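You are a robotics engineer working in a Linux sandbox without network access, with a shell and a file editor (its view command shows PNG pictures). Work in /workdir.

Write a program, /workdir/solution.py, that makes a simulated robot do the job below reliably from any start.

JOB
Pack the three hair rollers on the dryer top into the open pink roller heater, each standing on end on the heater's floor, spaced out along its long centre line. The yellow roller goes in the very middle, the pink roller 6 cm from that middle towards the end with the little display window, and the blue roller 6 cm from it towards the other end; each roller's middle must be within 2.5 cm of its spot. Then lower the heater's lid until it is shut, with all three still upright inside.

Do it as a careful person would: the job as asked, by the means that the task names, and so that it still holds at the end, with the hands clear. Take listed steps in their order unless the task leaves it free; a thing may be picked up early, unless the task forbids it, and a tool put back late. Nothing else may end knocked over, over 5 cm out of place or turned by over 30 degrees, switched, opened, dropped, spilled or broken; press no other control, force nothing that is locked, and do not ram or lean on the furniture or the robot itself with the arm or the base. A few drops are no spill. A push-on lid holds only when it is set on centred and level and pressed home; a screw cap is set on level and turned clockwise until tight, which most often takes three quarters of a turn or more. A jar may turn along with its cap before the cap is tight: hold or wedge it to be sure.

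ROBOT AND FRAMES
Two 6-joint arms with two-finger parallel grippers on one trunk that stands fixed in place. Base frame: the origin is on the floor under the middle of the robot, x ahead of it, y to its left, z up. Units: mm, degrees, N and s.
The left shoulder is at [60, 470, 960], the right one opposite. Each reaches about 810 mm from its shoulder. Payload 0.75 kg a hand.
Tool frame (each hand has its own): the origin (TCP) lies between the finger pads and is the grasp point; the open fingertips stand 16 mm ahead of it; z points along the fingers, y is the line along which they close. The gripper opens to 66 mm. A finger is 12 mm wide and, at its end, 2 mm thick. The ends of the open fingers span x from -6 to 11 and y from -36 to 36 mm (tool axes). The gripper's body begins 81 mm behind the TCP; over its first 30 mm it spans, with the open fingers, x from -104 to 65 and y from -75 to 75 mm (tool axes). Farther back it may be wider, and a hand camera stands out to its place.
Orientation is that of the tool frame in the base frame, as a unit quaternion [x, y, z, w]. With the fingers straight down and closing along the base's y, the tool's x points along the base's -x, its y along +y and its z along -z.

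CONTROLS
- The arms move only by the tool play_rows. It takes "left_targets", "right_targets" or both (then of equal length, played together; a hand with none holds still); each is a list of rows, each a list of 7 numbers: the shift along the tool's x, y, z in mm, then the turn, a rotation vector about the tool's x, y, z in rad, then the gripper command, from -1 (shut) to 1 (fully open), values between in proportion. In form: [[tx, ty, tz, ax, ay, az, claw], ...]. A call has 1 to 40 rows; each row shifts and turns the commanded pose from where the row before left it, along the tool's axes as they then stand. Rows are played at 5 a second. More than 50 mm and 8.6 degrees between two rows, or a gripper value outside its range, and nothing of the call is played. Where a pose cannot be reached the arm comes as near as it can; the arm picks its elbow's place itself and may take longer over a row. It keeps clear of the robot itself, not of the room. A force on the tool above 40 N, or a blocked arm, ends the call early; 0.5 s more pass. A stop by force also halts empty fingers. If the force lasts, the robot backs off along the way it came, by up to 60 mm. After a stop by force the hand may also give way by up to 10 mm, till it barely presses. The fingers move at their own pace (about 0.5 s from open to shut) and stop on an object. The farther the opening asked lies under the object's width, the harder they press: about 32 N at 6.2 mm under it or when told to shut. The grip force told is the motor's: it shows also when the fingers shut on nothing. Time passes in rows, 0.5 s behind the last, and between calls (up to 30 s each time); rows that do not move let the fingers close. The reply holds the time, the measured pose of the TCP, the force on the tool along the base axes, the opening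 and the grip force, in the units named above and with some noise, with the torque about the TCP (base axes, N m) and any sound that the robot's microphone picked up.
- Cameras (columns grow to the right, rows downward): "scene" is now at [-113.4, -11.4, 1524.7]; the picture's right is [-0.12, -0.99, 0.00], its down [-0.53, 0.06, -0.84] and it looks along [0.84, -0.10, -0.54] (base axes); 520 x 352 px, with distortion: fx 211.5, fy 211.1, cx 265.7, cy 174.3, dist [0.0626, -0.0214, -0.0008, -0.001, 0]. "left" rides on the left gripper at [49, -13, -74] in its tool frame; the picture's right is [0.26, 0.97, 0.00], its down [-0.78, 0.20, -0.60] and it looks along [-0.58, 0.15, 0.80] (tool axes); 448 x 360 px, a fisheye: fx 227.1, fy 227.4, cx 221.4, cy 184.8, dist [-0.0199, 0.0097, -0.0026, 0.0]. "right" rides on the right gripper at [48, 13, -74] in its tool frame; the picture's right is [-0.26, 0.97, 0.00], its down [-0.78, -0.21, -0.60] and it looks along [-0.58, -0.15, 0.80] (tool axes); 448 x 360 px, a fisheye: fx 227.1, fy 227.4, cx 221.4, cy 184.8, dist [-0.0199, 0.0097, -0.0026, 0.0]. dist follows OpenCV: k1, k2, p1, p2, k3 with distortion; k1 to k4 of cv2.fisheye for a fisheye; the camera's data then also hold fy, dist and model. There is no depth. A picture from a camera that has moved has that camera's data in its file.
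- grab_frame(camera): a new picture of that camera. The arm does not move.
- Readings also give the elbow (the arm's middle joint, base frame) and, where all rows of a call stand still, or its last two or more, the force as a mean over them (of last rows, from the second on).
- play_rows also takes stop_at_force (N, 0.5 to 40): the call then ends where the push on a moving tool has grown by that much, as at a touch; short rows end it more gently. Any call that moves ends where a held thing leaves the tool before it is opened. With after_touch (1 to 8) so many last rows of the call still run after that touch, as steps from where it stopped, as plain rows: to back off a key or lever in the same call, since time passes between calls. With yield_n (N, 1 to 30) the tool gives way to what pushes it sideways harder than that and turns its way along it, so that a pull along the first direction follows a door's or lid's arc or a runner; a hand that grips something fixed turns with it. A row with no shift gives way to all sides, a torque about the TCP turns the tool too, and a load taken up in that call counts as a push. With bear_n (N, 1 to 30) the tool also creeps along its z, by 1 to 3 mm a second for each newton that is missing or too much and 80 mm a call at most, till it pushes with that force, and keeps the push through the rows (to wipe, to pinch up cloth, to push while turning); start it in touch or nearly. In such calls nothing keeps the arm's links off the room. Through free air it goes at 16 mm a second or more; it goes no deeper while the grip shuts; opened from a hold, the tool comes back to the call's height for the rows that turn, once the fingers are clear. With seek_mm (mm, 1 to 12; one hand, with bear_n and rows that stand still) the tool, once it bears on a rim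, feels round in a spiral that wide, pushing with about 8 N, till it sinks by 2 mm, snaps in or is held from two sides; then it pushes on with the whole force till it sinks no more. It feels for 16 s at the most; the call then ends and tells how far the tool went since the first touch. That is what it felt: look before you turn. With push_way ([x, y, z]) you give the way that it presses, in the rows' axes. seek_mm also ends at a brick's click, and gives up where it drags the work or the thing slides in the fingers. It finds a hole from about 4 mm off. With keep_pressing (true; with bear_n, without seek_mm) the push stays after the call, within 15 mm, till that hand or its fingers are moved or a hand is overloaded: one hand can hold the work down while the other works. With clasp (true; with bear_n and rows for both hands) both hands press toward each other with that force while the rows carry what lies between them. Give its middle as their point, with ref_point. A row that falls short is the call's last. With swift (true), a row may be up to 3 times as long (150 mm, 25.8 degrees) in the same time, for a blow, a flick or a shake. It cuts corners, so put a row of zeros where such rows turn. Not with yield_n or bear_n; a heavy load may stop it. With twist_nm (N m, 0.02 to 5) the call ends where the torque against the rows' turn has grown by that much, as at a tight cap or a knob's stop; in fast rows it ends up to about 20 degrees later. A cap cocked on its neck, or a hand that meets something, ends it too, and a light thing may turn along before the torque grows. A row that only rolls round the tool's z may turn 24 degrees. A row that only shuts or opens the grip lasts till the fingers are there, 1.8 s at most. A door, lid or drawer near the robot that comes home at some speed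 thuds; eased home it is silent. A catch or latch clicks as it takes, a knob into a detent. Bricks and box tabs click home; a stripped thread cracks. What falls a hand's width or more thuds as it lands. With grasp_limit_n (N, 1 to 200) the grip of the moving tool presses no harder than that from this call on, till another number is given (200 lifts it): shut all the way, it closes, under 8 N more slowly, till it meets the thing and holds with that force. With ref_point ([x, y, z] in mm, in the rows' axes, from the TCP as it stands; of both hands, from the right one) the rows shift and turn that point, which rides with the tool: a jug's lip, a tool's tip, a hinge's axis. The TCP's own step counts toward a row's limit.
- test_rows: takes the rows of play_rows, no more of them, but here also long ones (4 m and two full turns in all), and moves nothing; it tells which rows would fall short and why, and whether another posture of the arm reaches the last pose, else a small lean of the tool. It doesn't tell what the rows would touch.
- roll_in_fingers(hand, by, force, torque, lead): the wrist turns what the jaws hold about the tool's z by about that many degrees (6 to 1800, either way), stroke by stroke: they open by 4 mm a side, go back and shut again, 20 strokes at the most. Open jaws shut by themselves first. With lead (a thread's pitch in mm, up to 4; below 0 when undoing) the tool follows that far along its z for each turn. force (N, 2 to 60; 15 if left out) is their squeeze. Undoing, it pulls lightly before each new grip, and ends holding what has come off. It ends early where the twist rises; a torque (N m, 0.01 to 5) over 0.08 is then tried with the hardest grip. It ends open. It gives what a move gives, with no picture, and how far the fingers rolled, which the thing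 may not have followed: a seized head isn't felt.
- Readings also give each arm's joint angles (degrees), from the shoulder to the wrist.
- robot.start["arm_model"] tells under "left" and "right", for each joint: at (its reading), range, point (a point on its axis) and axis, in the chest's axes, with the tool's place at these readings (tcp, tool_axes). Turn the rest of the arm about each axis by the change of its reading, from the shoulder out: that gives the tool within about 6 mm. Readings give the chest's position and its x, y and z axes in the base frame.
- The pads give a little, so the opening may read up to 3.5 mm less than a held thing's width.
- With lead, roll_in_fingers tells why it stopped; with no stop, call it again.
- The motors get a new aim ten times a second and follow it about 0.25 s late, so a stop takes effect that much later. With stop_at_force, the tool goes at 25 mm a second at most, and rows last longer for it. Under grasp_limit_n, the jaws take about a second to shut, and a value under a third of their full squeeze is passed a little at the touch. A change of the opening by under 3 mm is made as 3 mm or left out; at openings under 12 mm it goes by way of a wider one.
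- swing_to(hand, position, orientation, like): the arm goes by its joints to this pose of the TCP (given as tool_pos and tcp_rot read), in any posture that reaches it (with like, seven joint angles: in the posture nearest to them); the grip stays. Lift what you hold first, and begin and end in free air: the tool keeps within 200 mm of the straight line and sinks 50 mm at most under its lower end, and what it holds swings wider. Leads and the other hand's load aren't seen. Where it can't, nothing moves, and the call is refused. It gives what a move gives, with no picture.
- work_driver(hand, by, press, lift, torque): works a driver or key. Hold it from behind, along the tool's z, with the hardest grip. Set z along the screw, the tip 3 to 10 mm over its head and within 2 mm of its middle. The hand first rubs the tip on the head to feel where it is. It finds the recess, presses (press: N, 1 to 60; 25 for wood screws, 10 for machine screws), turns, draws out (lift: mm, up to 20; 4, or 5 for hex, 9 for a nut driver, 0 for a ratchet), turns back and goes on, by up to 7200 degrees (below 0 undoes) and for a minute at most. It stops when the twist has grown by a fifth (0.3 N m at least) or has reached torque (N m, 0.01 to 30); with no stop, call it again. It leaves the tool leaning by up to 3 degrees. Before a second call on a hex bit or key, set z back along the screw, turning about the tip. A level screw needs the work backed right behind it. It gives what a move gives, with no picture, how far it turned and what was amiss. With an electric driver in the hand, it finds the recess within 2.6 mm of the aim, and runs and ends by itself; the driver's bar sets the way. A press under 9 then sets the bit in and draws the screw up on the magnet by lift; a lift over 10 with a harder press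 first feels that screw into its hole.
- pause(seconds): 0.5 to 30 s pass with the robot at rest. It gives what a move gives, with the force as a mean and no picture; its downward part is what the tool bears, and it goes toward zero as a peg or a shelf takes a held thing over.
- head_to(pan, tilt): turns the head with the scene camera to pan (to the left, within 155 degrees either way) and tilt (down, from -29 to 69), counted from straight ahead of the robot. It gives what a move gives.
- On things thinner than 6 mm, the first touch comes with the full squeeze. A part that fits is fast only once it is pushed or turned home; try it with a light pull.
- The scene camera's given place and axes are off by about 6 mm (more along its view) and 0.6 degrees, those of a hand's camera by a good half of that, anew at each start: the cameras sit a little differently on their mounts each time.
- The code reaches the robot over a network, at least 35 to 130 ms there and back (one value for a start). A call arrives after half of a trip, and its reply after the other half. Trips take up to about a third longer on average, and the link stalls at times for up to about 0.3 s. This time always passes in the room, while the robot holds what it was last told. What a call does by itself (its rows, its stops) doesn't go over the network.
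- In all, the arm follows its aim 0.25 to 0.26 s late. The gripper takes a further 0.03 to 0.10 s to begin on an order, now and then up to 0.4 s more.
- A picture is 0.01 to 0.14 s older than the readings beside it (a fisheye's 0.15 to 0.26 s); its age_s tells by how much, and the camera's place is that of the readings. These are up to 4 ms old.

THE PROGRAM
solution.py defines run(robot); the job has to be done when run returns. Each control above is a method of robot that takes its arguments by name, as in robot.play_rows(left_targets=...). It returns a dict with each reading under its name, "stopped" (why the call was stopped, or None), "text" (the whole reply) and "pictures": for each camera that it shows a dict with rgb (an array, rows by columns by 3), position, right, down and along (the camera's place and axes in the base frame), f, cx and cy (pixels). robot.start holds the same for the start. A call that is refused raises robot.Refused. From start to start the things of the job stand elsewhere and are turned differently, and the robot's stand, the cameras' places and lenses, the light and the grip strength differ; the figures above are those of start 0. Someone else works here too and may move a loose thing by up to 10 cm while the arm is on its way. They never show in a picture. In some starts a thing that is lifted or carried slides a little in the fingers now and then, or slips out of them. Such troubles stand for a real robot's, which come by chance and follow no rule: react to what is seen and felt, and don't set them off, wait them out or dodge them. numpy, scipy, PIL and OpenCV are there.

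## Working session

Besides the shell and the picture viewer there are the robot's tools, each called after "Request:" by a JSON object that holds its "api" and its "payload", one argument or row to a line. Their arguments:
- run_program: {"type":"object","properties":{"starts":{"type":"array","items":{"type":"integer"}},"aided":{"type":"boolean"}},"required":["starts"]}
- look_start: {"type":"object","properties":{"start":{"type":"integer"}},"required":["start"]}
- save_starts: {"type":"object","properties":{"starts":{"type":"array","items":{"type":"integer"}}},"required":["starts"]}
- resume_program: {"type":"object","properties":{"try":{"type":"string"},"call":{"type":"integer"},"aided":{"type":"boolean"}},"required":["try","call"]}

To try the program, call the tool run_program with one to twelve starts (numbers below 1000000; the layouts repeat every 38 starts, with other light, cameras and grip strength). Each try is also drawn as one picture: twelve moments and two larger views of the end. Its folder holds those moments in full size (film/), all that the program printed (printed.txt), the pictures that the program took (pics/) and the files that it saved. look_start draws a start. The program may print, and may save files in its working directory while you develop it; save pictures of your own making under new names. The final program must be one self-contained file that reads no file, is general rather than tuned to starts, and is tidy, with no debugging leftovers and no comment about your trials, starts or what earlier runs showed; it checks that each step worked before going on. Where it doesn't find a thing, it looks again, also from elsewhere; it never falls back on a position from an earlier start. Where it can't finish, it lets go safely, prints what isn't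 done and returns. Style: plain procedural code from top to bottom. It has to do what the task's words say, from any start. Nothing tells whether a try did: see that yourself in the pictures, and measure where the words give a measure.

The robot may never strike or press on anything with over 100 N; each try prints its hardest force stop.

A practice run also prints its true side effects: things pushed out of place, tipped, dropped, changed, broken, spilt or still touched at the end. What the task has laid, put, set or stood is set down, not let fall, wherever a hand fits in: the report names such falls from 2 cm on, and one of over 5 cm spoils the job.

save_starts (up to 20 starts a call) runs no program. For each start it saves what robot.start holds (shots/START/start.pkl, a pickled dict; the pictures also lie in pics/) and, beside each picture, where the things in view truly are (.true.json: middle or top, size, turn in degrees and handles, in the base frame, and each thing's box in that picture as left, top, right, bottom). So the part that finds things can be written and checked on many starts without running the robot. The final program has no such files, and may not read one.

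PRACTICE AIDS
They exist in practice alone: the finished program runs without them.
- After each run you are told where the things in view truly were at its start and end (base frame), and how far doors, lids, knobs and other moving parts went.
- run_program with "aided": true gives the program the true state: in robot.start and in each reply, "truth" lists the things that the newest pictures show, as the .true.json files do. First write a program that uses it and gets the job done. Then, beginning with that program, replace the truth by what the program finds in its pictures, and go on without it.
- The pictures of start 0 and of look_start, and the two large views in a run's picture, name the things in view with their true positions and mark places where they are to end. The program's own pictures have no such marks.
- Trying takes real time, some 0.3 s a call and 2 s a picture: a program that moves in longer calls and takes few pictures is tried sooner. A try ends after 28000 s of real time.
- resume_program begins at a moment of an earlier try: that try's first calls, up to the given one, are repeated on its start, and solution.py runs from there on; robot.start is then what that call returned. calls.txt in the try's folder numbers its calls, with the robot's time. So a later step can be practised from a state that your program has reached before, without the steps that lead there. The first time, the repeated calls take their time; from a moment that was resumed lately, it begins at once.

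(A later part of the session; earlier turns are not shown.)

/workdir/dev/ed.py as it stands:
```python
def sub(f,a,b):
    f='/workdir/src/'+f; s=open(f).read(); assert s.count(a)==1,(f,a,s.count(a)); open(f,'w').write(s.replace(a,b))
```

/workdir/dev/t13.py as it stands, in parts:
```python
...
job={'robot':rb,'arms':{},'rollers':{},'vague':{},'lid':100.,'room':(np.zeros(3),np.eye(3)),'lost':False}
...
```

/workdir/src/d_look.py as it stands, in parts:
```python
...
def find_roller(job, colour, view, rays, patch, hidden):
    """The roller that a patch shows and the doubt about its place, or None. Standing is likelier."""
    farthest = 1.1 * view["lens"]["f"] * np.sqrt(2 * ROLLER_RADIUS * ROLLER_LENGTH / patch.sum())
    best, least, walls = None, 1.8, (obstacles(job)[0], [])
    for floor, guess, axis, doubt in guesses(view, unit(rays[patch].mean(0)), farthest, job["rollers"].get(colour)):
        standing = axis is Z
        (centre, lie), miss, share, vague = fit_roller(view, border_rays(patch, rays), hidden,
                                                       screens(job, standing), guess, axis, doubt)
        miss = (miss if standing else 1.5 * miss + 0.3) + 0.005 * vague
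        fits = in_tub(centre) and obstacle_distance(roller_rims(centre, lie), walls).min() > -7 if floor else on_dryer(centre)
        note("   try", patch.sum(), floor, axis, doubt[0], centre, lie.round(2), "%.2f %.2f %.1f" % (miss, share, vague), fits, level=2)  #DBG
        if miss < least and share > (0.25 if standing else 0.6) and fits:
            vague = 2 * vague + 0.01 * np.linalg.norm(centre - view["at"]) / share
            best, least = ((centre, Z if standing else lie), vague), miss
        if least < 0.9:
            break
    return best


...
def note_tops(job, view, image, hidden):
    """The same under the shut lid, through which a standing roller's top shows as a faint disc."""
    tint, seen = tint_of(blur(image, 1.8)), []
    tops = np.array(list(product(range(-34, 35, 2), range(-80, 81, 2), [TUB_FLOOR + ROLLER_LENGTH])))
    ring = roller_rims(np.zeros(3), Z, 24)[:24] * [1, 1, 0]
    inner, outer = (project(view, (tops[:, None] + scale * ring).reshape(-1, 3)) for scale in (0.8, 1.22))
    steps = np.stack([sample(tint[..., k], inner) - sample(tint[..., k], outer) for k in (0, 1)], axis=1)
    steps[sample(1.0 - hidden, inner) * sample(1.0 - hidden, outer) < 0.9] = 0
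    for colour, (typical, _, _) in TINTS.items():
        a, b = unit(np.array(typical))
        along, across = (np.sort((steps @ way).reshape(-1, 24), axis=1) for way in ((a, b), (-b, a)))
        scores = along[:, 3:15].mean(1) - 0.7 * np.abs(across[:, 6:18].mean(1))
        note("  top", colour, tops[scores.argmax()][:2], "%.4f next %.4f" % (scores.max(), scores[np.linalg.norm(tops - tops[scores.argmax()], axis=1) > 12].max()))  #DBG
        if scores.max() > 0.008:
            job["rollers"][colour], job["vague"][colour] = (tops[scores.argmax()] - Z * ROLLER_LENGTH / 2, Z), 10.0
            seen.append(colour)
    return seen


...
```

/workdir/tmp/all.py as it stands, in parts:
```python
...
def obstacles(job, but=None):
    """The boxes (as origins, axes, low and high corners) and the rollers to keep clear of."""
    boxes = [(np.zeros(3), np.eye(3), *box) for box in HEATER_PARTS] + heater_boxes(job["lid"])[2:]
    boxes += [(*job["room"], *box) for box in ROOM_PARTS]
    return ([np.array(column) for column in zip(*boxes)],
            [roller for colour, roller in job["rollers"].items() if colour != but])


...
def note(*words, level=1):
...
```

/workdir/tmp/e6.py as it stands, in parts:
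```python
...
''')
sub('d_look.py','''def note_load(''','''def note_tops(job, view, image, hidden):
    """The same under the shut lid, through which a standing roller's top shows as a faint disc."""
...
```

```bash
cd /workdir && cat dev/t13.py dev/brief.sh dev/show.py dev/build.py dev/ed.py; ls; ls runs | tail -30; export OMP_NUM_THREADS=1; python3 dev/build.py; python3 dev/t13.py 2 016_start55 10
```

```text
# replay recorded looks: loads and rollers
import sys,time; sys.path.insert(0,'dev')
from lib import *; g=load_src('e'); globals().update(g)
DEBUG.update(file=None,dir='tmp/',level=int(sys.argv[1]))
run=sys.argv[2]; only=[int(a) for a in sys.argv[3:]]
class Fake:
    def grab_frame(s,camera): return {'pictures':{camera:s.p}}
rb=Fake(); g['survey']=lambda job: True; load=None
job={'robot':rb,'arms':{},'rollers':{},'vague':{},'lid':100.,'room':(np.zeros(3),np.eye(3)),'lost':False}
for n,arm,rollers,camera,lid in stream(f'runs/{run}/looks.pkl'):
    if only and n not in only: continue
    rb.p=camera['lens']; job['rollers']={c:(r[0],Z if r[1][2]>.999 else r[1]) for c,r in rollers.items()}; job['vague']={c:np.inf for c in rollers}; job['heater']=0; job['arms']={arm['hand']:arm}; job['lid']=lid
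    if arm['holds'] is None: load=None
    else:
        job['rollers'].pop(arm['holds'],None)
        if load is not None: arm['load']=load
    DEBUG['n']=n-1; print('--',n,arm['holds'])
    look(job,arm); load=arm['load']
#!/bin/bash
# compact story of a run
awk '/^  move/{if(match($0,/err \[[^]]*\]/)) e=substr($0,RSTART+4,RLENGTH-4); t=$5; next}
/^  look/{l=($3=="JOLT")?"J"$4:$3; next}
/^  saw/{s=s substr($2,1,1); if($0~/LYING/)s=s"!L"; next}
/^  top/{s=s" "substr($2,1,1) $(NF-2)*1000; next}
/^  load/{ld=" ld"$(NF-2); next}
/LOAD CH/{ld=ld"*"; next}
/\(dbg/{gsub(/\)/,"",$2); printf "{%s %s %s%s}",$2,l,s,ld; s="";ld=""; next}
/^  (travel|mount|expected|lid scan)/{next}
/^(left|right|chest|head|stops|stopped)/{next}
/^  gap/{if($2==0||$2==39){printf "<g%s e%s>",$4,e}; next}
/^plan/{p=$0; sub(/.*grasps/,"",p); next}
/^PICK/{printf "\nt%.0f %s",t,$0; s=""; next}
{printf " |%s ",substr($0,1,60); s=""}' runs/$1/log.txt | sed 's/  */ /g; s/\[ /[/g; s/array//g; s/ }/}/g' | uniq -c -f1 | sed 's/^ *1 //' | cut -c1-900 | head -${2:-22}; echo
import sys; sys.path.insert(0,'/workdir/dev')
from mont import mont; import cv2
# show.py cols scale crop run:n,n,n ...
cols,scale,crop=int(sys.argv[1]),float(sys.argv[2]),sys.argv[3]; ims=[]
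for a in sys.argv[4:]:
    run,ns=a.split(':')
    for n in ns.split(','):
        im=cv2.imread(f'/workdir/runs/{run}/dbg_{int(n):02d}.jpg')[...,::-1].copy()
        if crop=='c': im=im[0:440,230:670].copy()
        cv2.putText(im,n,(8,30),0,1,(255,255,0),2); ims.append(im)
mont(ims,'/workdir/tmp/m.png',cols,scale)
import glob,sys
final='final' in sys.argv
fs=sorted(glob.glob('/workdir/src/[a-z]_*.py'))
src=''.join(open(f).read() for f in fs if not(final and 'z_' in f))
if final: src=''.join(l for l in src.splitlines(True) if '#DBG' not in l)
open('/workdir/solution.py','w').write(src); compile(src,'solution.py','exec'); print(len(src.splitlines()),'lines')
def sub(f,a,b):
    f='/workdir/src/'+f; s=open(f).read(); assert s.count(a)==1,(f,a,s.count(a)); open(f,'w').write(s.replace(a,b))
dev
pics
runs
shots
solution.py
src
start0
tmp
011_start14
012_start1
012_start20
012_start7
012_start9
013_start20
013_start7
013_start9
014_start9
015_start0
015_start10
015_start23
015_start3
015_start32
015_start47
016_start40
016_start42
016_start43
016_start44
016_start46
016_start49
016_start50
016_start51
016_start53
016_start54
016_start55
016_start70
017_start42
018_start50
019_start42
1600 lines
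-- 10 None
  look right  163/164 shift [-0.8  1.3  1.3] cal [   0.6    0.5    0.    -3.     0.2   -1.5    0.1    0.2   -0.   541.3 -113.1  911.5    0.3]
   try 1260 0.0 [0. 0. 1.] 10 [ -32.2 -138.8   28.2] [-0.  0.  1.] 0.96 0.84 1.5 True
   try 1260 0 [0. 0. 1.] 80 [ -32.1 -138.8   28.1] [-0.  0.  1.] 0.96 0.84 1.6 True
   try 1260 16.0 [0. 0. 1.] 80 [ -41.3 -132.8   39.1] [-0.  0.  1.] 2.94 1.00 1.9 False
   try 1260 0 [1. 0. 0.] 80 [ -18.9 -146.6   14.9] [ 0.8 -0.5  0. ] 3.59 0.91 1.6 True
   try 1260 0 [0.5 0.9 0. ] 80 [ -21.9 -128.8   16.8] [0.7 0.7 0. ] 14.69 0.50 1.9 True
   try 1260 0 [-0.5  0.9  0. ] 80 [ -18.7 -146.1   14.9] [-0.9  0.5  0. ] 3.35 0.88 1.5 True
  saw blue [ -32.1 -138.8   28.1]  +-6.1 
   try 1032 0.0 [0. 0. 1.] 10 [-84.  171.1  29.6] [ 0. -0.  1.] 0.50 1.00 1.7 True
  saw pink [-84.  171.1  29.6]  +-6.5 
   try 445 0.0 [0. 0. 1.] 10 [ 117.5 -197.8   30. ] [-0.  0.  1.] 0.10 0.09 4.1 True
   try 445 0 [0. 0. 1.] 80 [ 107.5 -192.    30. ] [0. 0. 1.] 0.13 0.06 6.3 True
   try 445 0 [1. 0. 0.] 80 [ 129.  -207.1   16.5] [ 0.9 -0.5  0. ] 1.69 0.69 2.5 True
   try 445 0 [0.5 0.9 0. ] 80 [ 146.7 -204.    15.6] [0.4 0.9 0. ] 8.53 0.72 3.5 True
   try 445 0 [-0.5  0.9  0. ] 80 [ 128.6 -206.8   16.8] [-0.9  0.5  0. ] 1.69 0.69 2.5 True
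  saw yellow [ 129.  -207.1   16.5] LYING [ 0.9 -0.5  0. ] +-10.8 
  (dbg 10)
```

```bash
cd /workdir && grep "saw yellow" runs/016_start55/log.txt | head; python3 -c "
import cv2
im=cv2.imread('tmp/dbg_10.jpg'); cv2.imwrite('tmp/m.png',im)"
```

```text
  saw yellow [ 110.8 -193.1   29.9]  +-25.4 
  saw yellow [ 116.1 -194.3   30.2]  +-24.8 
  saw yellow [ 115.4 -196.7   29.7]  +-17.9 
  saw yellow [ 117.5 -197.2   29.1]  +-10.1 
  saw yellow [ 118.2 -198.7   29.5]  +-15.2 (kept)
  saw yellow [ 118.4 -199.6   29.2]  +-15.5 (kept)
  saw yellow [ 117.8 -198.    29.9]  +-5.9 
  saw yellow [ 117.  -198.    29.6]  +-5.4 
  saw yellow [ 115.9 -197.9   31. ]  +-5.6 
  saw yellow [ 115.5 -199.    30.5]  +-5.2 
```

View /workdir/tmp/m.png

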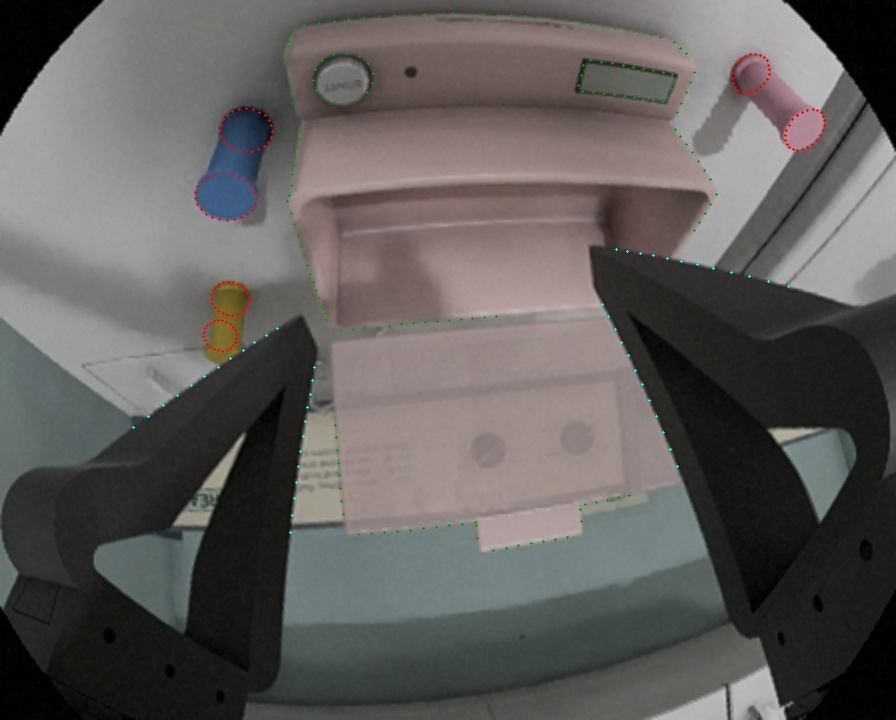

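```bash
cd /workdir && export OMP_NUM_THREADS=1 && python3 - <<'E'
import sys; sys.path.insert(0,'dev')
from ed import sub
sub('d_look.py','''    best, least, walls = None, 1.8, (obstacles(job)[0], [])
''','''    best, least, upright, walls = None, 1.8, np.inf, (obstacles(job)[0], [])
''')
sub('d_look.py','''        if miss < least and share > (0.25 if standing else 0.6) and fits:
''','''        if standing and fits:
            upright = min(upright, miss)
        if miss < least and fits and (share > 0.25 if standing else share > 0.6 and miss < upright + 1.2):
''')
sub('d_look.py','''        note("  top", colour''','''        if colour in job["hints"]:
            scores += 0.003 * (np.linalg.norm((tops - job["hints"][colour])[:, :2], axis=1) < 8)
        note("  top", colour''')
E
python3 dev/build.py; python3 dev/t13.py 1 016_start55 10; cat dev/t31.py
```

```text
1604 lines
-- 10 None
  look right  163/164 shift [-0.8  1.3  1.3] cal [   0.6    0.5    0.    -3.     0.2   -1.5    0.1    0.2   -0.   541.3 -113.1  911.5    0.3]
  saw blue [ -32.1 -138.8   28.1]  +-6.1 
  saw pink [-84.  171.1  29.6]  +-6.5 
  (dbg 10)
# regression of roller and load fits over recorded looks -> tmp/reg_<name>.pkl
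import sys,time,os; sys.path.insert(0,'dev')
from lib import *; g=load_src('e'); globals().update(g)
DEBUG.update(file=None,dir='tmp/',level=0)
class Fake:
    def grab_frame(s,camera): return {'pictures':{camera:s.p}}
rb=Fake(); res={}; notes=[]
g['note']=lambda *w,level=1: notes.append(w)
if len(sys.argv)==2:
  for f in sorted(glob.glob('runs/01[56]_*/looks.pkl')):
    L=stream(f)
    for k,(n,arm,rollers,camera,lid) in enumerate(L[:-1]):
        if lid<60: continue
        nxt=[l for l in L[k+1:] if l[1]['hand']==arm['hand']]
        if nxt: arm['calibration']=nxt[0][1]['calibration']
        rb.p=camera['lens']; job={'robot':rb,'arms':{arm['hand']:arm},'rollers':{c:(r[0],Z if r[1][2]>.999 else r[1]) for c,r in rollers.items()},'vague':{c:np.inf for c in rollers},'hints':{},'lid':lid,'room':(np.zeros(3),np.eye(3)),'lost':False}
        image,camera,hidden=take_picture(job,arm); v=placed(camera,*true_pose(arm,arm['q'])[:2]); masks=tint_masks(image)
        key=f.split('start')[1].split('/')[0]
        for c in note_rollers(job,v,masks,hidden): res[key,n,c]=(job['rollers'][c][0],job['vague'][c],job['rollers'][c][1] is Z)
        if arm['holds']:
            notes.clear(); note_load(job,arm,v,masks[arm['holds']],hidden)
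            w=[x for x in notes if x[0]=='  load']
            res[key,n,'load']=(arm['load'][0],float(w[0][-1].split()[3]) if w else 9,True)
  for s in range(38):
    d=pickle.load(open(f'shots/{s}/start.pkl','rb')); rb.p=d['pictures']['scene']
    job={'robot':rb,'arms':{},'rollers':{},'vague':{},'lid':100,'room':(np.zeros(3),np.eye(3))}; survey(job)
    for c in job['rollers']: res['s%d'%s,0,c]=(job['rollers'][c][0],job['vague'][c],job['rollers'][c][1] is Z)
  pickle.dump(res,open(f'tmp/reg_{sys.argv[1]}.pkl','wb'))
else:
  a,b=[pickle.load(open(f'tmp/reg_{n}.pkl','rb')) for n in sys.argv[1:3]]
  print(len(a),len(b),'lost',[(*k[:2],k[2][0],round(a[k][1])) for k in a if k not in b]); print('lying',[[k for k in r if not r[k][2]] for r in (a,b)])
  for c in ('pink','blue','yellow','load'):
    for name,sel in (('near',lambda k:a[k][1]<6 and not in_tub(a[k][0])),('far',lambda k:a[k][1]>=6 and not in_tub(a[k][0])),('tub',lambda k:in_tub(a[k][0]))):
      K=[k for k in a if k in b and k[2]==c and sel(k)]
      if K:
        d=np.array([np.linalg.norm(a[k][0]-b[k][0]) for k in K]); print(c,name,len(K),np.percentile(d,[50,90,100]),K[d.argmax()][:2],'%.2f %.2f'%(np.mean([a[k][1] for k in K]),np.mean([b[k][1] for k in K])))
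```

Request:
{"api": "run_program", "payload": {
  "starts": [56,57,59,60,62,63,64,65,66,67,68,69]
}}

```text
start 56: the program ran to its end; ended at 245 s after 104 calls; force stops 3, the hardest at 40 N; side effects: none; picture: runs/020_start56/film.png
truly, at the start (base frame, mm): hair roller middle [469.0, 60.0, 945.0], turned 58.0 degrees; hair roller middle [544.0, -318.0, 945.0], turned 131.0 degrees; hair roller middle [463.0, -258.0, 945.0], turned -91.0 degrees; roller heater lid middle [606.0, -110.0, 1067.0], turned to 100.0 degrees (shut 0.0, open 100.0); roller heater start button middle [464.0, -185.0, 955.0], slid to -0.0 (shut 0.0, open 3.0); washer lid middle [620.0, 602.0, 910.0], turned to -0.0 degrees (shut 0.0, open 100.0)
truly, at the end (base frame, mm): hair roller middle [546.0, -53.0, 961.0], turned 23.0 degrees; roller heater lid middle [536.0, -110.0, 1010.0], turned to -0.0 degrees (shut 0.0, open 100.0); roller heater start button middle [464.0, -185.0, 955.0], slid to -0.0 (shut 0.0, open 3.0); washer lid middle [620.0, 602.0, 910.0], turned to -0.0 degrees (shut 0.0, open 100.0)
truly, parts that move: roller heater lid turns from 0 (shut) to 100 (open) degrees: 100 at the start, -0 to 100 on the way, -0 at the end; roller heater start button slides from 0 (shut) to 3 (open) mm: -0 at the start, -0 to -0 on the way, -0 at the end; washer lid turns from 0 (shut) to 100 (open) degrees: -0 at the start, -0 to -0 on the way, -0 at the end; dryer heat dial turns from 0 (shut) to 110 (open) degrees: 110 at the start, 110 to 110 on the way, 110 at the end; dryer cycle dial turns from 0 (shut) to 240 (open) degrees: 0 at the start, 0 to 0 on the way, 0 at the end; dryer lint screen slides from 0 (shut) to 200 (open) mm: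 -0 at the start, -0 to -0 on the way, -0 at the end; dryer start button slides from 0 (shut) to 3 (open) mm: -0 at the start, -0 to -0 on the way, -0 at the end
The pink roller stands 6 mm from its spot.
The blue roller stands 10 mm from its spot.
The yellow roller stands 7 mm from its spot.
The lid is shut.

start 57: the program ran to its end; ended at 391 s after 147 calls; force stops 0; side effects: none; picture: runs/020_start57/film.png
truly, at the start (base frame, mm): hair roller middle [532.0, 176.0, 945.0], turned 112.0 degrees; hair roller middle [602.0, -60.0, 945.0], turned -134.0 degrees; hair roller middle [399.0, -155.0, 945.0], turned -72.0 degrees; roller heater lid middle [556.0, 40.0, 1067.0], turned to 100.0 degrees (shut 0.0, open 100.0); lip balm middle [600.0, 220.0, 948.0], turned -90.0 degrees
truly, at the end (base frame, mm): hair roller middle [492.0, 92.0, 961.0], turned -126.0 degrees; roller heater top [490.0, 40.0, 931.0], turned -90.0 degrees; hair roller middle [492.0, 34.0, 961.0], turned 155.0 degrees; hair roller middle [501.0, -16.0, 961.0], turned -16.0 degrees; roller heater lid middle [486.0, 40.0, 1010.0], turned to -0.0 degrees (shut 0.0, open 100.0); lip balm middle [600.0, 220.0, 948.0], turned -90.0 degrees
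truly, parts that move: roller heater lid turns from 0 (shut) to 100 (open) degrees: 100 at the start, -0 to 100 on the way, -0 at the end; roller heater start button slides from 0 (shut) to 3 (open) mm: -0 at the start, -0 to -0 on the way, -0 at the end; dryer cycle dial turns from 0 (shut) to 240 (open) degrees: 0 at the start, 0 to 0 on the way, 0 at the end; dryer heat dial turns from 0 (shut) to 110 (open) degrees: 110 at the start, 110 to 110 on the way, 110 at the end; dryer lint screen slides from 0 (shut) to 200 (open) mm: -0 at the start, -0 to -0 on the way, -0 at the end; dryer door turns from 0 (shut) to 88 (open) degrees: -0 at the start, -0 to -0 on the way, -0 at the end; dryer start button slides from 0 (shut) to 3 (open) mm: -0 at the start, -0 to -0 on the way, -0 at the end
The pink roller stands 8 mm from its spot.
The blue roller stands 11 mm from its spot.
The yellow roller stands 6 mm from its spot.
The lid is shut.

start 59: the program ran to its end; ended at 323 s after 124 calls; force stops 0; side effects: none; picture: runs/020_start59/film.png
truly, at the start (base frame, mm): hair roller middle [374.0, 129.0, 945.0], turned -130.0 degrees; hair roller middle [410.0, -182.0, 945.0], turned -172.0 degrees; roller heater lid middle [556.0, -10.0, 1067.0], turned to 100.0 degrees (shut 0.0, open 100.0); washer lid middle [570.0, 702.0, 910.0], turned to -0.0 degrees (shut 0.0, open 100.0); roller heater start button middle [414.0, -85.0, 955.0], slid to -0.0 (shut 0.0, open 3.0)
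truly, at the end (base frame, mm): roller heater lid middle [486.0, -10.0, 1010.0], turned to -0.0 degrees (shut 0.0, open 100.0); washer lid middle [570.0, 702.0, 910.0], turned to -0.0 degrees (shut 0.0, open 100.0); roller heater start button middle [414.0, -85.0, 955.0], slid to -0.0 (shut 0.0, open 3.0)
truly, parts that move: roller heater lid turns from 0 (shut) to 100 (open) degrees: 100 at the start, -0 to 100 on the way, -0 at the end; washer lid turns from 0 (shut) to 100 (open) degrees: -0 at the start, -0 to -0 on the way, -0 at the end; roller heater start button slides from 0 (shut) to 3 (open) mm: -0 at the start, -0 to -0 on the way, -0 at the end; dryer lint screen slides from 0 (shut) to 200 (open) mm: -0 at the start, -0 to -0 on the way, -0 at the end; dryer heat dial turns from 0 (shut) to 110 (open) degrees: 110 at the start, 110 to 110 on the way, 110 at the end; dryer start button slides from 0 (shut) to 3 (open) mm: -0 at the start, -0 to -0 on the way, -0 at the end; dryer cycle dial turns from 0 (shut) to 240 (open) degrees: 0 at the start, 0 to 0 on the way, 0 at the end
The pink roller stands 10 mm from its spot.
The blue roller stands 8 mm from its spot.
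The yellow roller stands 6 mm from its spot.
The lid is shut.

start 60: the program ran to its end; ended at 356 s after 123 calls; force stops 0; side effects: none; picture: runs/020_start60/film.png
truly, at the start (base frame, mm): hair roller middle [497.0, 212.0, 945.0], turned 112.0 degrees; hair roller middle [680.0, -91.0, 945.0], turned 102.0 degrees; hair roller middle [557.0, -115.0, 945.0], turned -45.0 degrees; roller heater lid middle [556.0, 40.0, 1067.0], turned to 100.0 degrees (shut 0.0, open 100.0); lip balm middle [600.0, 220.0, 948.0], turned -90.0 degrees
truly, at the end (base frame, mm): hair roller middle [491.0, 92.0, 961.0], turned 140.0 degrees; roller heater top [490.0, 40.0, 931.0], turned -90.0 degrees; hair roller middle [496.0, 39.0, 961.0], turned 17.0 degrees; hair roller middle [490.0, -8.0, 961.0], turned -74.0 degrees; roller heater lid middle [486.0, 40.0, 1010.0], turned to -0.0 degrees (shut 0.0, open 100.0); lip balm middle [600.0, 220.0, 948.0], turned -90.0 degrees
truly, parts that move: roller heater lid turns from 0 (shut) to 100 (open) degrees: 100 at the start, -0 to 100 on the way, -0 at the end; roller heater start button slides from 0 (shut) to 3 (open) mm: -0 at the start, -0 to -0 on the way, -0 at the end; dryer cycle dial turns from 0 (shut) to 240 (open) degrees: 0 at the start, 0 to 0 on the way, 0 at the end; dryer heat dial turns from 0 (shut) to 110 (open) degrees: 110 at the start, 110 to 110 on the way, 110 at the end; washer start button slides from 0 (shut) to 3 (open) mm: -0 at the start, -0 to -0 on the way, -0 at the end; dryer lint screen slides from 0 (shut) to 200 (open) mm: -0 at the start, -0 to -0 on the way, -0 at the end; dryer start button slides from 0 (shut) to 3 (open) mm: -0 at the start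, -0 to -0 on the way, -0 at the end; dryer door turns from 0 (shut) to 88 (open) degrees: -0 at the start, -0 to -0 on the way, -0 at the end
The pink roller stands 8 mm from its spot.
The blue roller stands 12 mm from its spot.
The yellow roller stands 4 mm from its spot.
The lid is shut.

start 62: the program ran to its end; ended at 415 s after 149 calls; force stops 3, the hardest at 40 N; side effects: none; picture: runs/020_start62/film.png
truly, at the start (base frame, mm): hair roller middle [346.0, 164.0, 945.0], turned 155.0 degrees; hair roller middle [628.0, -69.0, 945.0], turned 160.0 degrees; hair roller middle [485.0, -103.0, 945.0], turned -4.0 degrees; roller heater lid middle [556.0, 40.0, 1067.0], turned to 100.0 degrees (shut 0.0, open 100.0); lip balm middle [600.0, 220.0, 948.0], turned -90.0 degrees
truly, at the end (base frame, mm): hair roller middle [490.0, 93.0, 961.0], turned -142.0 degrees; roller heater top [490.0, 40.0, 931.0], turned -90.0 degrees; hair roller middle [490.0, 37.0, 961.0], turned 75.0 degrees; hair roller middle [499.0, -15.0, 961.0], turned 30.0 degrees; roller heater lid middle [486.0, 40.0, 1010.0], turned to -0.0 degrees (shut 0.0, open 100.0); lip balm middle [600.0, 220.0, 948.0], turned -90.0 degrees; roller heater start button middle [414.0, -35.0, 955.0], slid to -0.0 (shut 0.0, open 3.0)
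truly, parts that move: roller heater lid turns from 0 (shut) to 100 (open) degrees: 100 at the start, -0 to 100 on the way, -0 at the end; roller heater start button slides from 0 (shut) to 3 (open) mm: -0 at the start, -0 to -0 on the way, -0 at the end; dryer heat dial turns from 0 (shut) to 110 (open) degrees: 110 at the start, 110 to 110 on the way, 110 at the end; dryer cycle dial turns from 0 (shut) to 240 (open) degrees: 0 at the start, 0 to 0 on the way, 0 at the end; dryer lint screen slides from 0 (shut) to 200 (open) mm: -0 at the start, -0 to -0 on the way, -0 at the end; dryer door turns from 0 (shut) to 88 (open) degrees: -0 at the start, -0 to -0 on the way, -0 at the end; dryer start button slides from 0 (shut) to 3 (open) mm: -0 at the start, -0 to -0 on the way, -0 at the end
The pink roller stands 6 mm from its spot.
The blue roller stands 9 mm from its spot.
The yellow roller stands 4 mm from its spot.
The lid is shut.

start 63: the program ran to its end; ended at 298 s after 110 calls; force stops 0; side effects: hair roller tipped; picture: runs/020_start63/film.png
truly, at the start (base frame, mm): hair roller middle [544.0, 211.0, 945.0], turned 70.0 degrees; hair roller middle [360.0, -187.0, 945.0], turned 20.0 degrees; roller heater lid middle [556.0, -10.0, 1067.0], turned to 100.0 degrees (shut 0.0, open 100.0); washer lid middle [570.0, 702.0, 910.0], turned to -0.0 degrees (shut 0.0, open 100.0); roller heater start button middle [414.0, -85.0, 955.0], slid to -0.0 (shut 0.0, open 3.0)
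truly, at the end (base frame, mm): hair roller middle [493.0, 36.0, 961.0], turned 106.0 degrees; hair roller middle [478.0, -66.0, 961.0], turned -42.0 degrees; roller heater lid middle [533.0, -19.0, 1067.0], turned to 85.6 degrees (shut 0.0, open 100.0); roller heater start button middle [401.0, -84.0, 955.0], slid to -0.0 (shut 0.0, open 3.0); washer lid middle [570.0, 702.0, 910.0], turned to -0.0 degrees (shut 0.0, open 100.0)
truly, parts that move: roller heater lid turns from 0 (shut) to 100 (open) degrees: 100 at the start, 85.2 to 100 on the way, 85.6 at the end; washer lid turns from 0 (shut) to 100 (open) degrees: -0 at the start, -0 to -0 on the way, -0 at the end; roller heater start button slides from 0 (shut) to 3 (open) mm: -0 at the start, -0 to -0 on the way, -0 at the end; dryer lint screen slides from 0 (shut) to 200 (open) mm: -0 at the start, -0 to -0 on the way, -0 at the end; dryer heat dial turns from 0 (shut) to 110 (open) degrees: 110 at the start, 110 to 110 on the way, 110 at the end; dryer start button slides from 0 (shut) to 3 (open) mm: -0 at the start, -0 to -0 on the way, -0 at the end; dryer cycle dial turns from 0 (shut) to 240 (open) degrees: 0 at the start, 0 to 0 on the way, 0 at the end; dryer door turns from 0 (shut) to 88 (open) degrees: -0 at the start, -0 to -0 on the way, -0 at the end
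The yellow roller slipped out of the fingers.
The heater has been moved.
The pink roller stands 11 mm from its spot.
The blue roller stands 10 mm from its spot.
Not done: the yellow roller was not seen standing on its spot.
Not done: the lid is not shut.

start 64: the program ran to its end; ended at 315 s after 116 calls; force stops 0; side effects: none; picture: runs/020_start64/film.png
truly, at the start (base frame, mm): hair roller middle [456.0, 196.0, 945.0], turned 161.0 degrees; hair roller middle [649.0, -150.0, 945.0], turned 124.0 degrees; hair roller middle [539.0, -154.0, 945.0], turned 99.0 degrees; roller heater lid middle [556.0, 40.0, 1067.0], turned to 100.0 degrees (shut 0.0, open 100.0); lip balm middle [600.0, 220.0, 948.0], turned -90.0 degrees
truly, at the end (base frame, mm): hair roller middle [490.0, 91.0, 961.0], turned -150.0 degrees; roller heater top [490.0, 40.0, 931.0], turned -90.0 degrees; hair roller middle [491.0, 35.0, 961.0], turned -145.0 degrees; hair roller middle [494.0, -14.0, 961.0], turned 59.0 degrees; roller heater lid middle [486.0, 40.0, 1010.0], turned to -0.0 degrees (shut 0.0, open 100.0); roller heater start button middle [414.0, -35.0, 955.0], slid to -0.0 (shut 0.0, open 3.0); lip balm middle [600.0, 220.0, 948.0], turned -90.0 degrees
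truly, parts that move: roller heater lid turns from 0 (shut) to 100 (open) degrees: 100 at the start, -0 to 100 on the way, -0 at the end; roller heater start button slides from 0 (shut) to 3 (open) mm: -0 at the start, -0 to -0 on the way, -0 at the end; dryer cycle dial turns from 0 (shut) to 240 (open) degrees: 0 at the start, 0 to 0 on the way, 0 at the end; dryer heat dial turns from 0 (shut) to 110 (open) degrees: 110 at the start, 110 to 110 on the way, 110 at the end; dryer lint screen slides from 0 (shut) to 200 (open) mm: -0 at the start, -0 to -0 on the way, -0 at the end; dryer start button slides from 0 (shut) to 3 (open) mm: -0 at the start, -0 to -0 on the way, -0 at the end; dryer door turns from 0 (shut) to 88 (open) degrees: -0 at the start, -0 to -0 on the way, -0 at the end
The pink roller stands 10 mm from its spot.
The blue roller stands 7 mm from its spot.
The yellow roller stands 4 mm from its spot.
The lid is shut.

start 65: the program ran to its end; ended at 359 s after 136 calls; force stops 2, the hardest at 40 N; side effects: none; picture: runs/020_start65/film.png
truly, at the start (base frame, mm): hair roller middle [533.0, 238.0, 945.0], turned -152.0 degrees; hair roller middle [560.0, -137.0, 945.0], turned -29.0 degrees; roller heater lid middle [556.0, 40.0, 1067.0], turned to 100.0 degrees (shut 0.0, open 100.0); lip balm middle [600.0, 220.0, 948.0], turned -90.0 degrees
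truly, at the end (base frame, mm): hair roller middle [491.0, 90.0, 961.0], turned -116.0 degrees; roller heater top [490.0, 40.0, 931.0], turned -90.0 degrees; hair roller middle [495.0, 39.0, 961.0], turned -20.0 degrees; hair roller middle [491.0, -13.0, 961.0], turned -65.0 degrees; roller heater lid middle [486.0, 40.0, 1010.0], turned to -0.0 degrees (shut 0.0, open 100.0); roller heater start button middle [414.0, -35.0, 955.0], slid to -0.0 (shut 0.0, open 3.0); lip balm middle [600.0, 220.0, 948.0], turned -90.0 degrees
truly, parts that move: roller heater lid turns from 0 (shut) to 100 (open) degrees: 100 at the start, -0 to 100 on the way, -0 at the end; roller heater start button slides from 0 (shut) to 3 (open) mm: -0 at the start, -0 to -0 on the way, -0 at the end; dryer lint screen slides from 0 (shut) to 200 (open) mm: -0 at the start, -0 to -0 on the way, -0 at the end; dryer heat dial turns from 0 (shut) to 110 (open) degrees: 110 at the start, 110 to 110 on the way, 110 at the end; dryer start button slides from 0 (shut) to 3 (open) mm: -0 at the start, -0 to -0 on the way, -0 at the end; dryer cycle dial turns from 0 (shut) to 240 (open) degrees: 0 at the start, 0 to 0 on the way, 0 at the end; dryer door turns from 0 (shut) to 88 (open) degrees: -0 at the start, -0 to -0 on the way, -0 at the end
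The pink roller stands 10 mm from its spot.
The blue roller stands 6 mm from its spot.
The yellow roller stands 6 mm from its spot.
The lid is shut.

start 66: the program ran to its end; ended at 380 s after 138 calls; force stops 0; side effects: none; picture: runs/020_start66/film.png
truly, at the start (base frame, mm): hair roller middle [479.0, 187.0, 945.0], turned -149.0 degrees; hair roller middle [673.0, -88.0, 945.0], turned -132.0 degrees; hair roller middle [434.0, -163.0, 945.0], turned -111.0 degrees; roller heater lid middle [556.0, 40.0, 1067.0], turned to 100.0 degrees (shut 0.0, open 100.0); lip balm middle [600.0, 220.0, 948.0], turned -90.0 degrees
truly, at the end (base frame, mm): hair roller middle [491.0, 89.0, 961.0], turned -86.0 degrees; roller heater top [490.0, 40.0, 931.0], turned -90.0 degrees; hair roller middle [491.0, 36.0, 961.0], turned -168.0 degrees; hair roller middle [500.0, -16.0, 961.0], turned -76.0 degrees; roller heater lid middle [486.0, 40.0, 1010.0], turned to -0.0 degrees (shut 0.0, open 100.0); roller heater start button middle [414.0, -35.0, 955.0], slid to -0.0 (shut 0.0, open 3.0); lip balm middle [600.0, 220.0, 948.0], turned -90.0 degrees
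truly, parts that move: roller heater lid turns from 0 (shut) to 100 (open) degrees: 100 at the start, -0 to 100 on the way, -0 at the end; roller heater start button slides from 0 (shut) to 3 (open) mm: -0 at the start, -0 to -0 on the way, -0 at the end; dryer cycle dial turns from 0 (shut) to 240 (open) degrees: 0 at the start, 0 to 0 on the way, 0 at the end; dryer heat dial turns from 0 (shut) to 110 (open) degrees: 110 at the start, 110 to 110 on the way, 110 at the end; dryer lint screen slides from 0 (shut) to 200 (open) mm: -0 at the start, -0 to -0 on the way, -0 at the end; dryer door turns from 0 (shut) to 88 (open) degrees: -0 at the start, -0 to -0 on the way, -0 at the end; dryer start button slides from 0 (shut) to 3 (open) mm: -0 at the start, -0 to -0 on the way, -0 at the end
The pink roller stands 10 mm from its spot.
The blue roller stands 11 mm from its spot.
The yellow roller stands 4 mm from its spot.
The lid is shut.

start 67: the program ran to its end; ended at 269 s after 100 calls; force stops 0; side effects: none; picture: runs/020_start67/film.png
truly, at the start (base frame, mm): hair roller middle [539.0, 214.0, 945.0], turned -35.0 degrees; hair roller middle [655.0, -168.0, 945.0], turned 52.0 degrees; hair roller middle [404.0, -157.0, 945.0], turned -139.0 degrees; roller heater lid middle [556.0, -10.0, 1067.0], turned to 100.0 degrees (shut 0.0, open 100.0); washer lid middle [570.0, 702.0, 910.0], turned to -0.0 degrees (shut 0.0, open 100.0); roller heater start button middle [414.0, -85.0, 955.0], slid to -0.0 (shut 0.0, open 3.0)
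truly, at the end (base frame, mm): roller heater lid middle [486.0, -10.0, 1010.0], turned to -0.0 degrees (shut 0.0, open 100.0); washer lid middle [570.0, 702.0, 910.0], turned to -0.0 degrees (shut 0.0, open 100.0); roller heater start button middle [414.0, -85.0, 955.0], slid to -0.0 (shut 0.0, open 3.0)
truly, parts that move: roller heater lid turns from 0 (shut) to 100 (open) degrees: 100 at the start, -0 to 100 on the way, -0 at the end; washer lid turns from 0 (shut) to 100 (open) degrees: -0 at the start, -0 to -0 on the way, -0 at the end; roller heater start button slides from 0 (shut) to 3 (open) mm: -0 at the start, -0 to -0 on the way, -0 at the end; dryer cycle dial turns from 0 (shut) to 240 (open) degrees: 0 at the start, 0 to 0 on the way, 0 at the end; washer start button slides from 0 (shut) to 3 (open) mm: -0 at the start, -0 to -0 on the way, -0 at the end; dryer heat dial turns from 0 (shut) to 110 (open) degrees: 110 at the start, 110 to 110 on the way, 110 at the end; dryer lint screen slides from 0 (shut) to 200 (open) mm: -0 at the start, -0 to -0 on the way, -0 at the end; dryer start button slides from 0 (shut) to 3 (open) mm: -0 at the start, -0 to -0 on the way, -0 at the end
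The pink roller stands 13 mm from its spot.
The blue roller stands 8 mm from its spot.
The yellow roller stands 4 mm from its spot.
The lid is shut.

start 68: the program ran to its end; ended at 314 s after 119 calls; force stops 0; side effects: none; picture: runs/020_start68/film.png
truly, at the start (base frame, mm): hair roller middle [453.0, 193.0, 945.0], turned 104.0 degrees; hair roller middle [555.0, -106.0, 945.0], turned -90.0 degrees; hair roller middle [362.0, -121.0, 945.0], turned -56.0 degrees; roller heater lid middle [556.0, 40.0, 1067.0], turned to 100.0 degrees (shut 0.0, open 100.0); lip balm middle [600.0, 220.0, 948.0], turned -90.0 degrees
truly, at the end (base frame, mm): hair roller middle [491.0, 91.0, 961.0], turned 154.0 degrees; roller heater top [490.0, 40.0, 931.0], turned -90.0 degrees; hair roller middle [490.0, 35.0, 961.0], turned 0.0 degrees; hair roller middle [499.0, -17.0, 961.0], turned -11.0 degrees; roller heater lid middle [486.0, 40.0, 1010.0], turned to -0.0 degrees (shut 0.0, open 100.0); roller heater start button middle [414.0, -35.0, 955.0], slid to -0.0 (shut 0.0, open 3.0); lip balm middle [600.0, 220.0, 948.0], turned -90.0 degrees
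truly, parts that move: roller heater lid turns from 0 (shut) to 100 (open) degrees: 100 at the start, -0 to 100 on the way, -0 at the end; roller heater start button slides from 0 (shut) to 3 (open) mm: -0 at the start, -0 to -0 on the way, -0 at the end; dryer cycle dial turns from 0 (shut) to 240 (open) degrees: 0 at the start, 0 to 0 on the way, 0 at the end; dryer heat dial turns from 0 (shut) to 110 (open) degrees: 110 at the start, 110 to 110 on the way, 110 at the end; dryer door turns from 0 (shut) to 88 (open) degrees: -0 at the start, -0 to -0 on the way, -0 at the end; dryer lint screen slides from 0 (shut) to 200 (open) mm: -0 at the start, -0 to -0 on the way, -0 at the end; dryer start button slides from 0 (shut) to 3 (open) mm: -0 at the start, -0 to -0 on the way, -0 at the end
The pink roller stands 8 mm from its spot.
The blue roller stands 10 mm from its spot.
The yellow roller stands 4 mm from its spot.
The lid is shut.

start 69: the program ran to its end; ended at 318 s after 120 calls; force stops 3, the hardest at 40 N; side effects: none; picture: runs/020_start69/film.png
truly, at the start (base frame, mm): hair roller middle [472.0, 241.0, 945.0], turned 133.0 degrees; hair roller middle [567.0, -164.0, 945.0], turned 84.0 degrees; hair roller middle [371.0, -122.0, 945.0], turned -164.0 degrees; roller heater lid middle [556.0, 40.0, 1067.0], turned to 100.0 degrees (shut 0.0, open 100.0); lip balm middle [600.0, 220.0, 948.0], turned -90.0 degrees
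truly, at the end (base frame, mm): hair roller middle [491.0, 92.0, 961.0], turned 167.0 degrees; roller heater top [490.0, 40.0, 931.0], turned -90.0 degrees; hair roller middle [491.0, 35.0, 961.0], turned 171.0 degrees; hair roller middle [501.0, -12.0, 961.0], turned -116.0 degrees; roller heater lid middle [486.0, 40.0, 1010.0], turned to -0.0 degrees (shut 0.0, open 100.0); lip balm middle [600.0, 220.0, 948.0], turned -90.0 degrees
truly, parts that move: roller heater lid turns from 0 (shut) to 100 (open) degrees: 100 at the start, -0 to 100 on the way, -0 at the end; roller heater start button slides from 0 (shut) to 3 (open) mm: -0 at the start, -0 to -0 on the way, -0 at the end; dryer cycle dial turns from 0 (shut) to 240 (open) degrees: 0 at the start, 0 to 0 on the way, 0 at the end; dryer heat dial turns from 0 (shut) to 110 (open) degrees: 110 at the start, 110 to 110 on the way, 110 at the end; washer start button slides from 0 (shut) to 3 (open) mm: -0 at the start, -0 to -0 on the way, -0 at the end; dryer lint screen slides from 0 (shut) to 200 (open) mm: -0 at the start, -0 to -0 on the way, -0 at the end; dryer door turns from 0 (shut) to 88 (open) degrees: -0 at the start, -0 to -0 on the way, -0 at the end; dryer start button slides from 0 (shut) to 3 (open) mm: -0 at the start, -0 to -0 on the way, -0 at the end
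The pink roller stands 8 mm from its spot.
The blue roller stands 14 mm from its spot.
The yellow roller stands 6 mm from its spot.
The lid is shut.
```

```bash
cd /workdir && bash dev/brief.sh 020_start63; grep -n "PICK" runs/020_start63/log.txt; wc -l runs/020_start63/log.txt
```

```text
 |scene [500.3 -3.2 911.1 -0.6] 185 194 |scene [500.4 -3.4 910.9 -0.7] 185 194 {1 145/156 bp}{2 169/170 bp}{3 26/30 y}{4 143/160 bp}{5 161/164 bp}
t38 PICK pink left 30 [0.4 -0.2 -0.9] 50 [55.6 223.8 29.5]{6 21/21 p}{7 0/0 p}
t50 PICK pink left 30 [0.4 -0.3 -0.9] 50 [-27.6 226.4 31.7]{8 70/88 p}{9 58/60 p}<g30.3 e[0.8 0.2 -0.7]>{10 82/84 ld0.24} |setting 2.4 (([5., 52., 16.]), 10, 3) {11 81/81 ld0.28}{12 40/42 ld0.43}<g39.3 e[0.2 -0.3 1.8]>{13 117/119 p}
t89 PICK blue right 25 [0.3 0.3 -0.9] 50 [-130.1 -181.4 28. ]{14 76/84 b}{15 83/96 b}<g30.1 e[0.4 0.1 -0.2]>{16 29/29 ld0.31} |setting 5.6 (([0., -52., 16.]), -10, 0) {17 83/86 p ld0.30}{18 33/38 p ld0.30}<g39.1 e[-0.1 -0.1 2.5]>{19 105/106 bp}
t138 PICK yellow right 75 [-0.2 0.9 -0.3] 41 [89.9 -80. 29.6]{20 52/89 y}{21 36/74 y}<g29.6 e[0.5 0.2 0.1]> |STOPPED stopped in row 8 (right hand): the held thing left t |scene [500.2 -3.3 911.1 -0.7] 185 194 {22 11/26 bpbp}{23 J102/123 bp}{24 87/134 bp}{25 6/27 y!L} |scene [491.5 -8.4 912.2 -4.8] 169 195 {26 123/153 bpb}{27 87/133 bp}{28 109/132 bp}{29 16/24 bp}{30 98/123 bp}{31 75/127 p}{32 112/140 bp}{33 28/30 bp}{34 102/129 bp}{35 0/0}{36 62/66 b}{37 36/53 bp}{38 6/27 y!L}

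41:PICK pink left 30 [ 0.4 -0.2 -0.9] 50 [ 55.6 223.8  29.5]
53:PICK pink left 30 [ 0.4 -0.3 -0.9] 50 [-27.6 226.4  31.7]
89:PICK blue right 25 [ 0.3  0.3 -0.9] 50 [-130.1 -181.4   28. ]
130:PICK yellow right 75 [-0.2  0.9 -0.3] 41 [ 89.9 -80.   29.6]
260 runs/020_start63/log.txt
```

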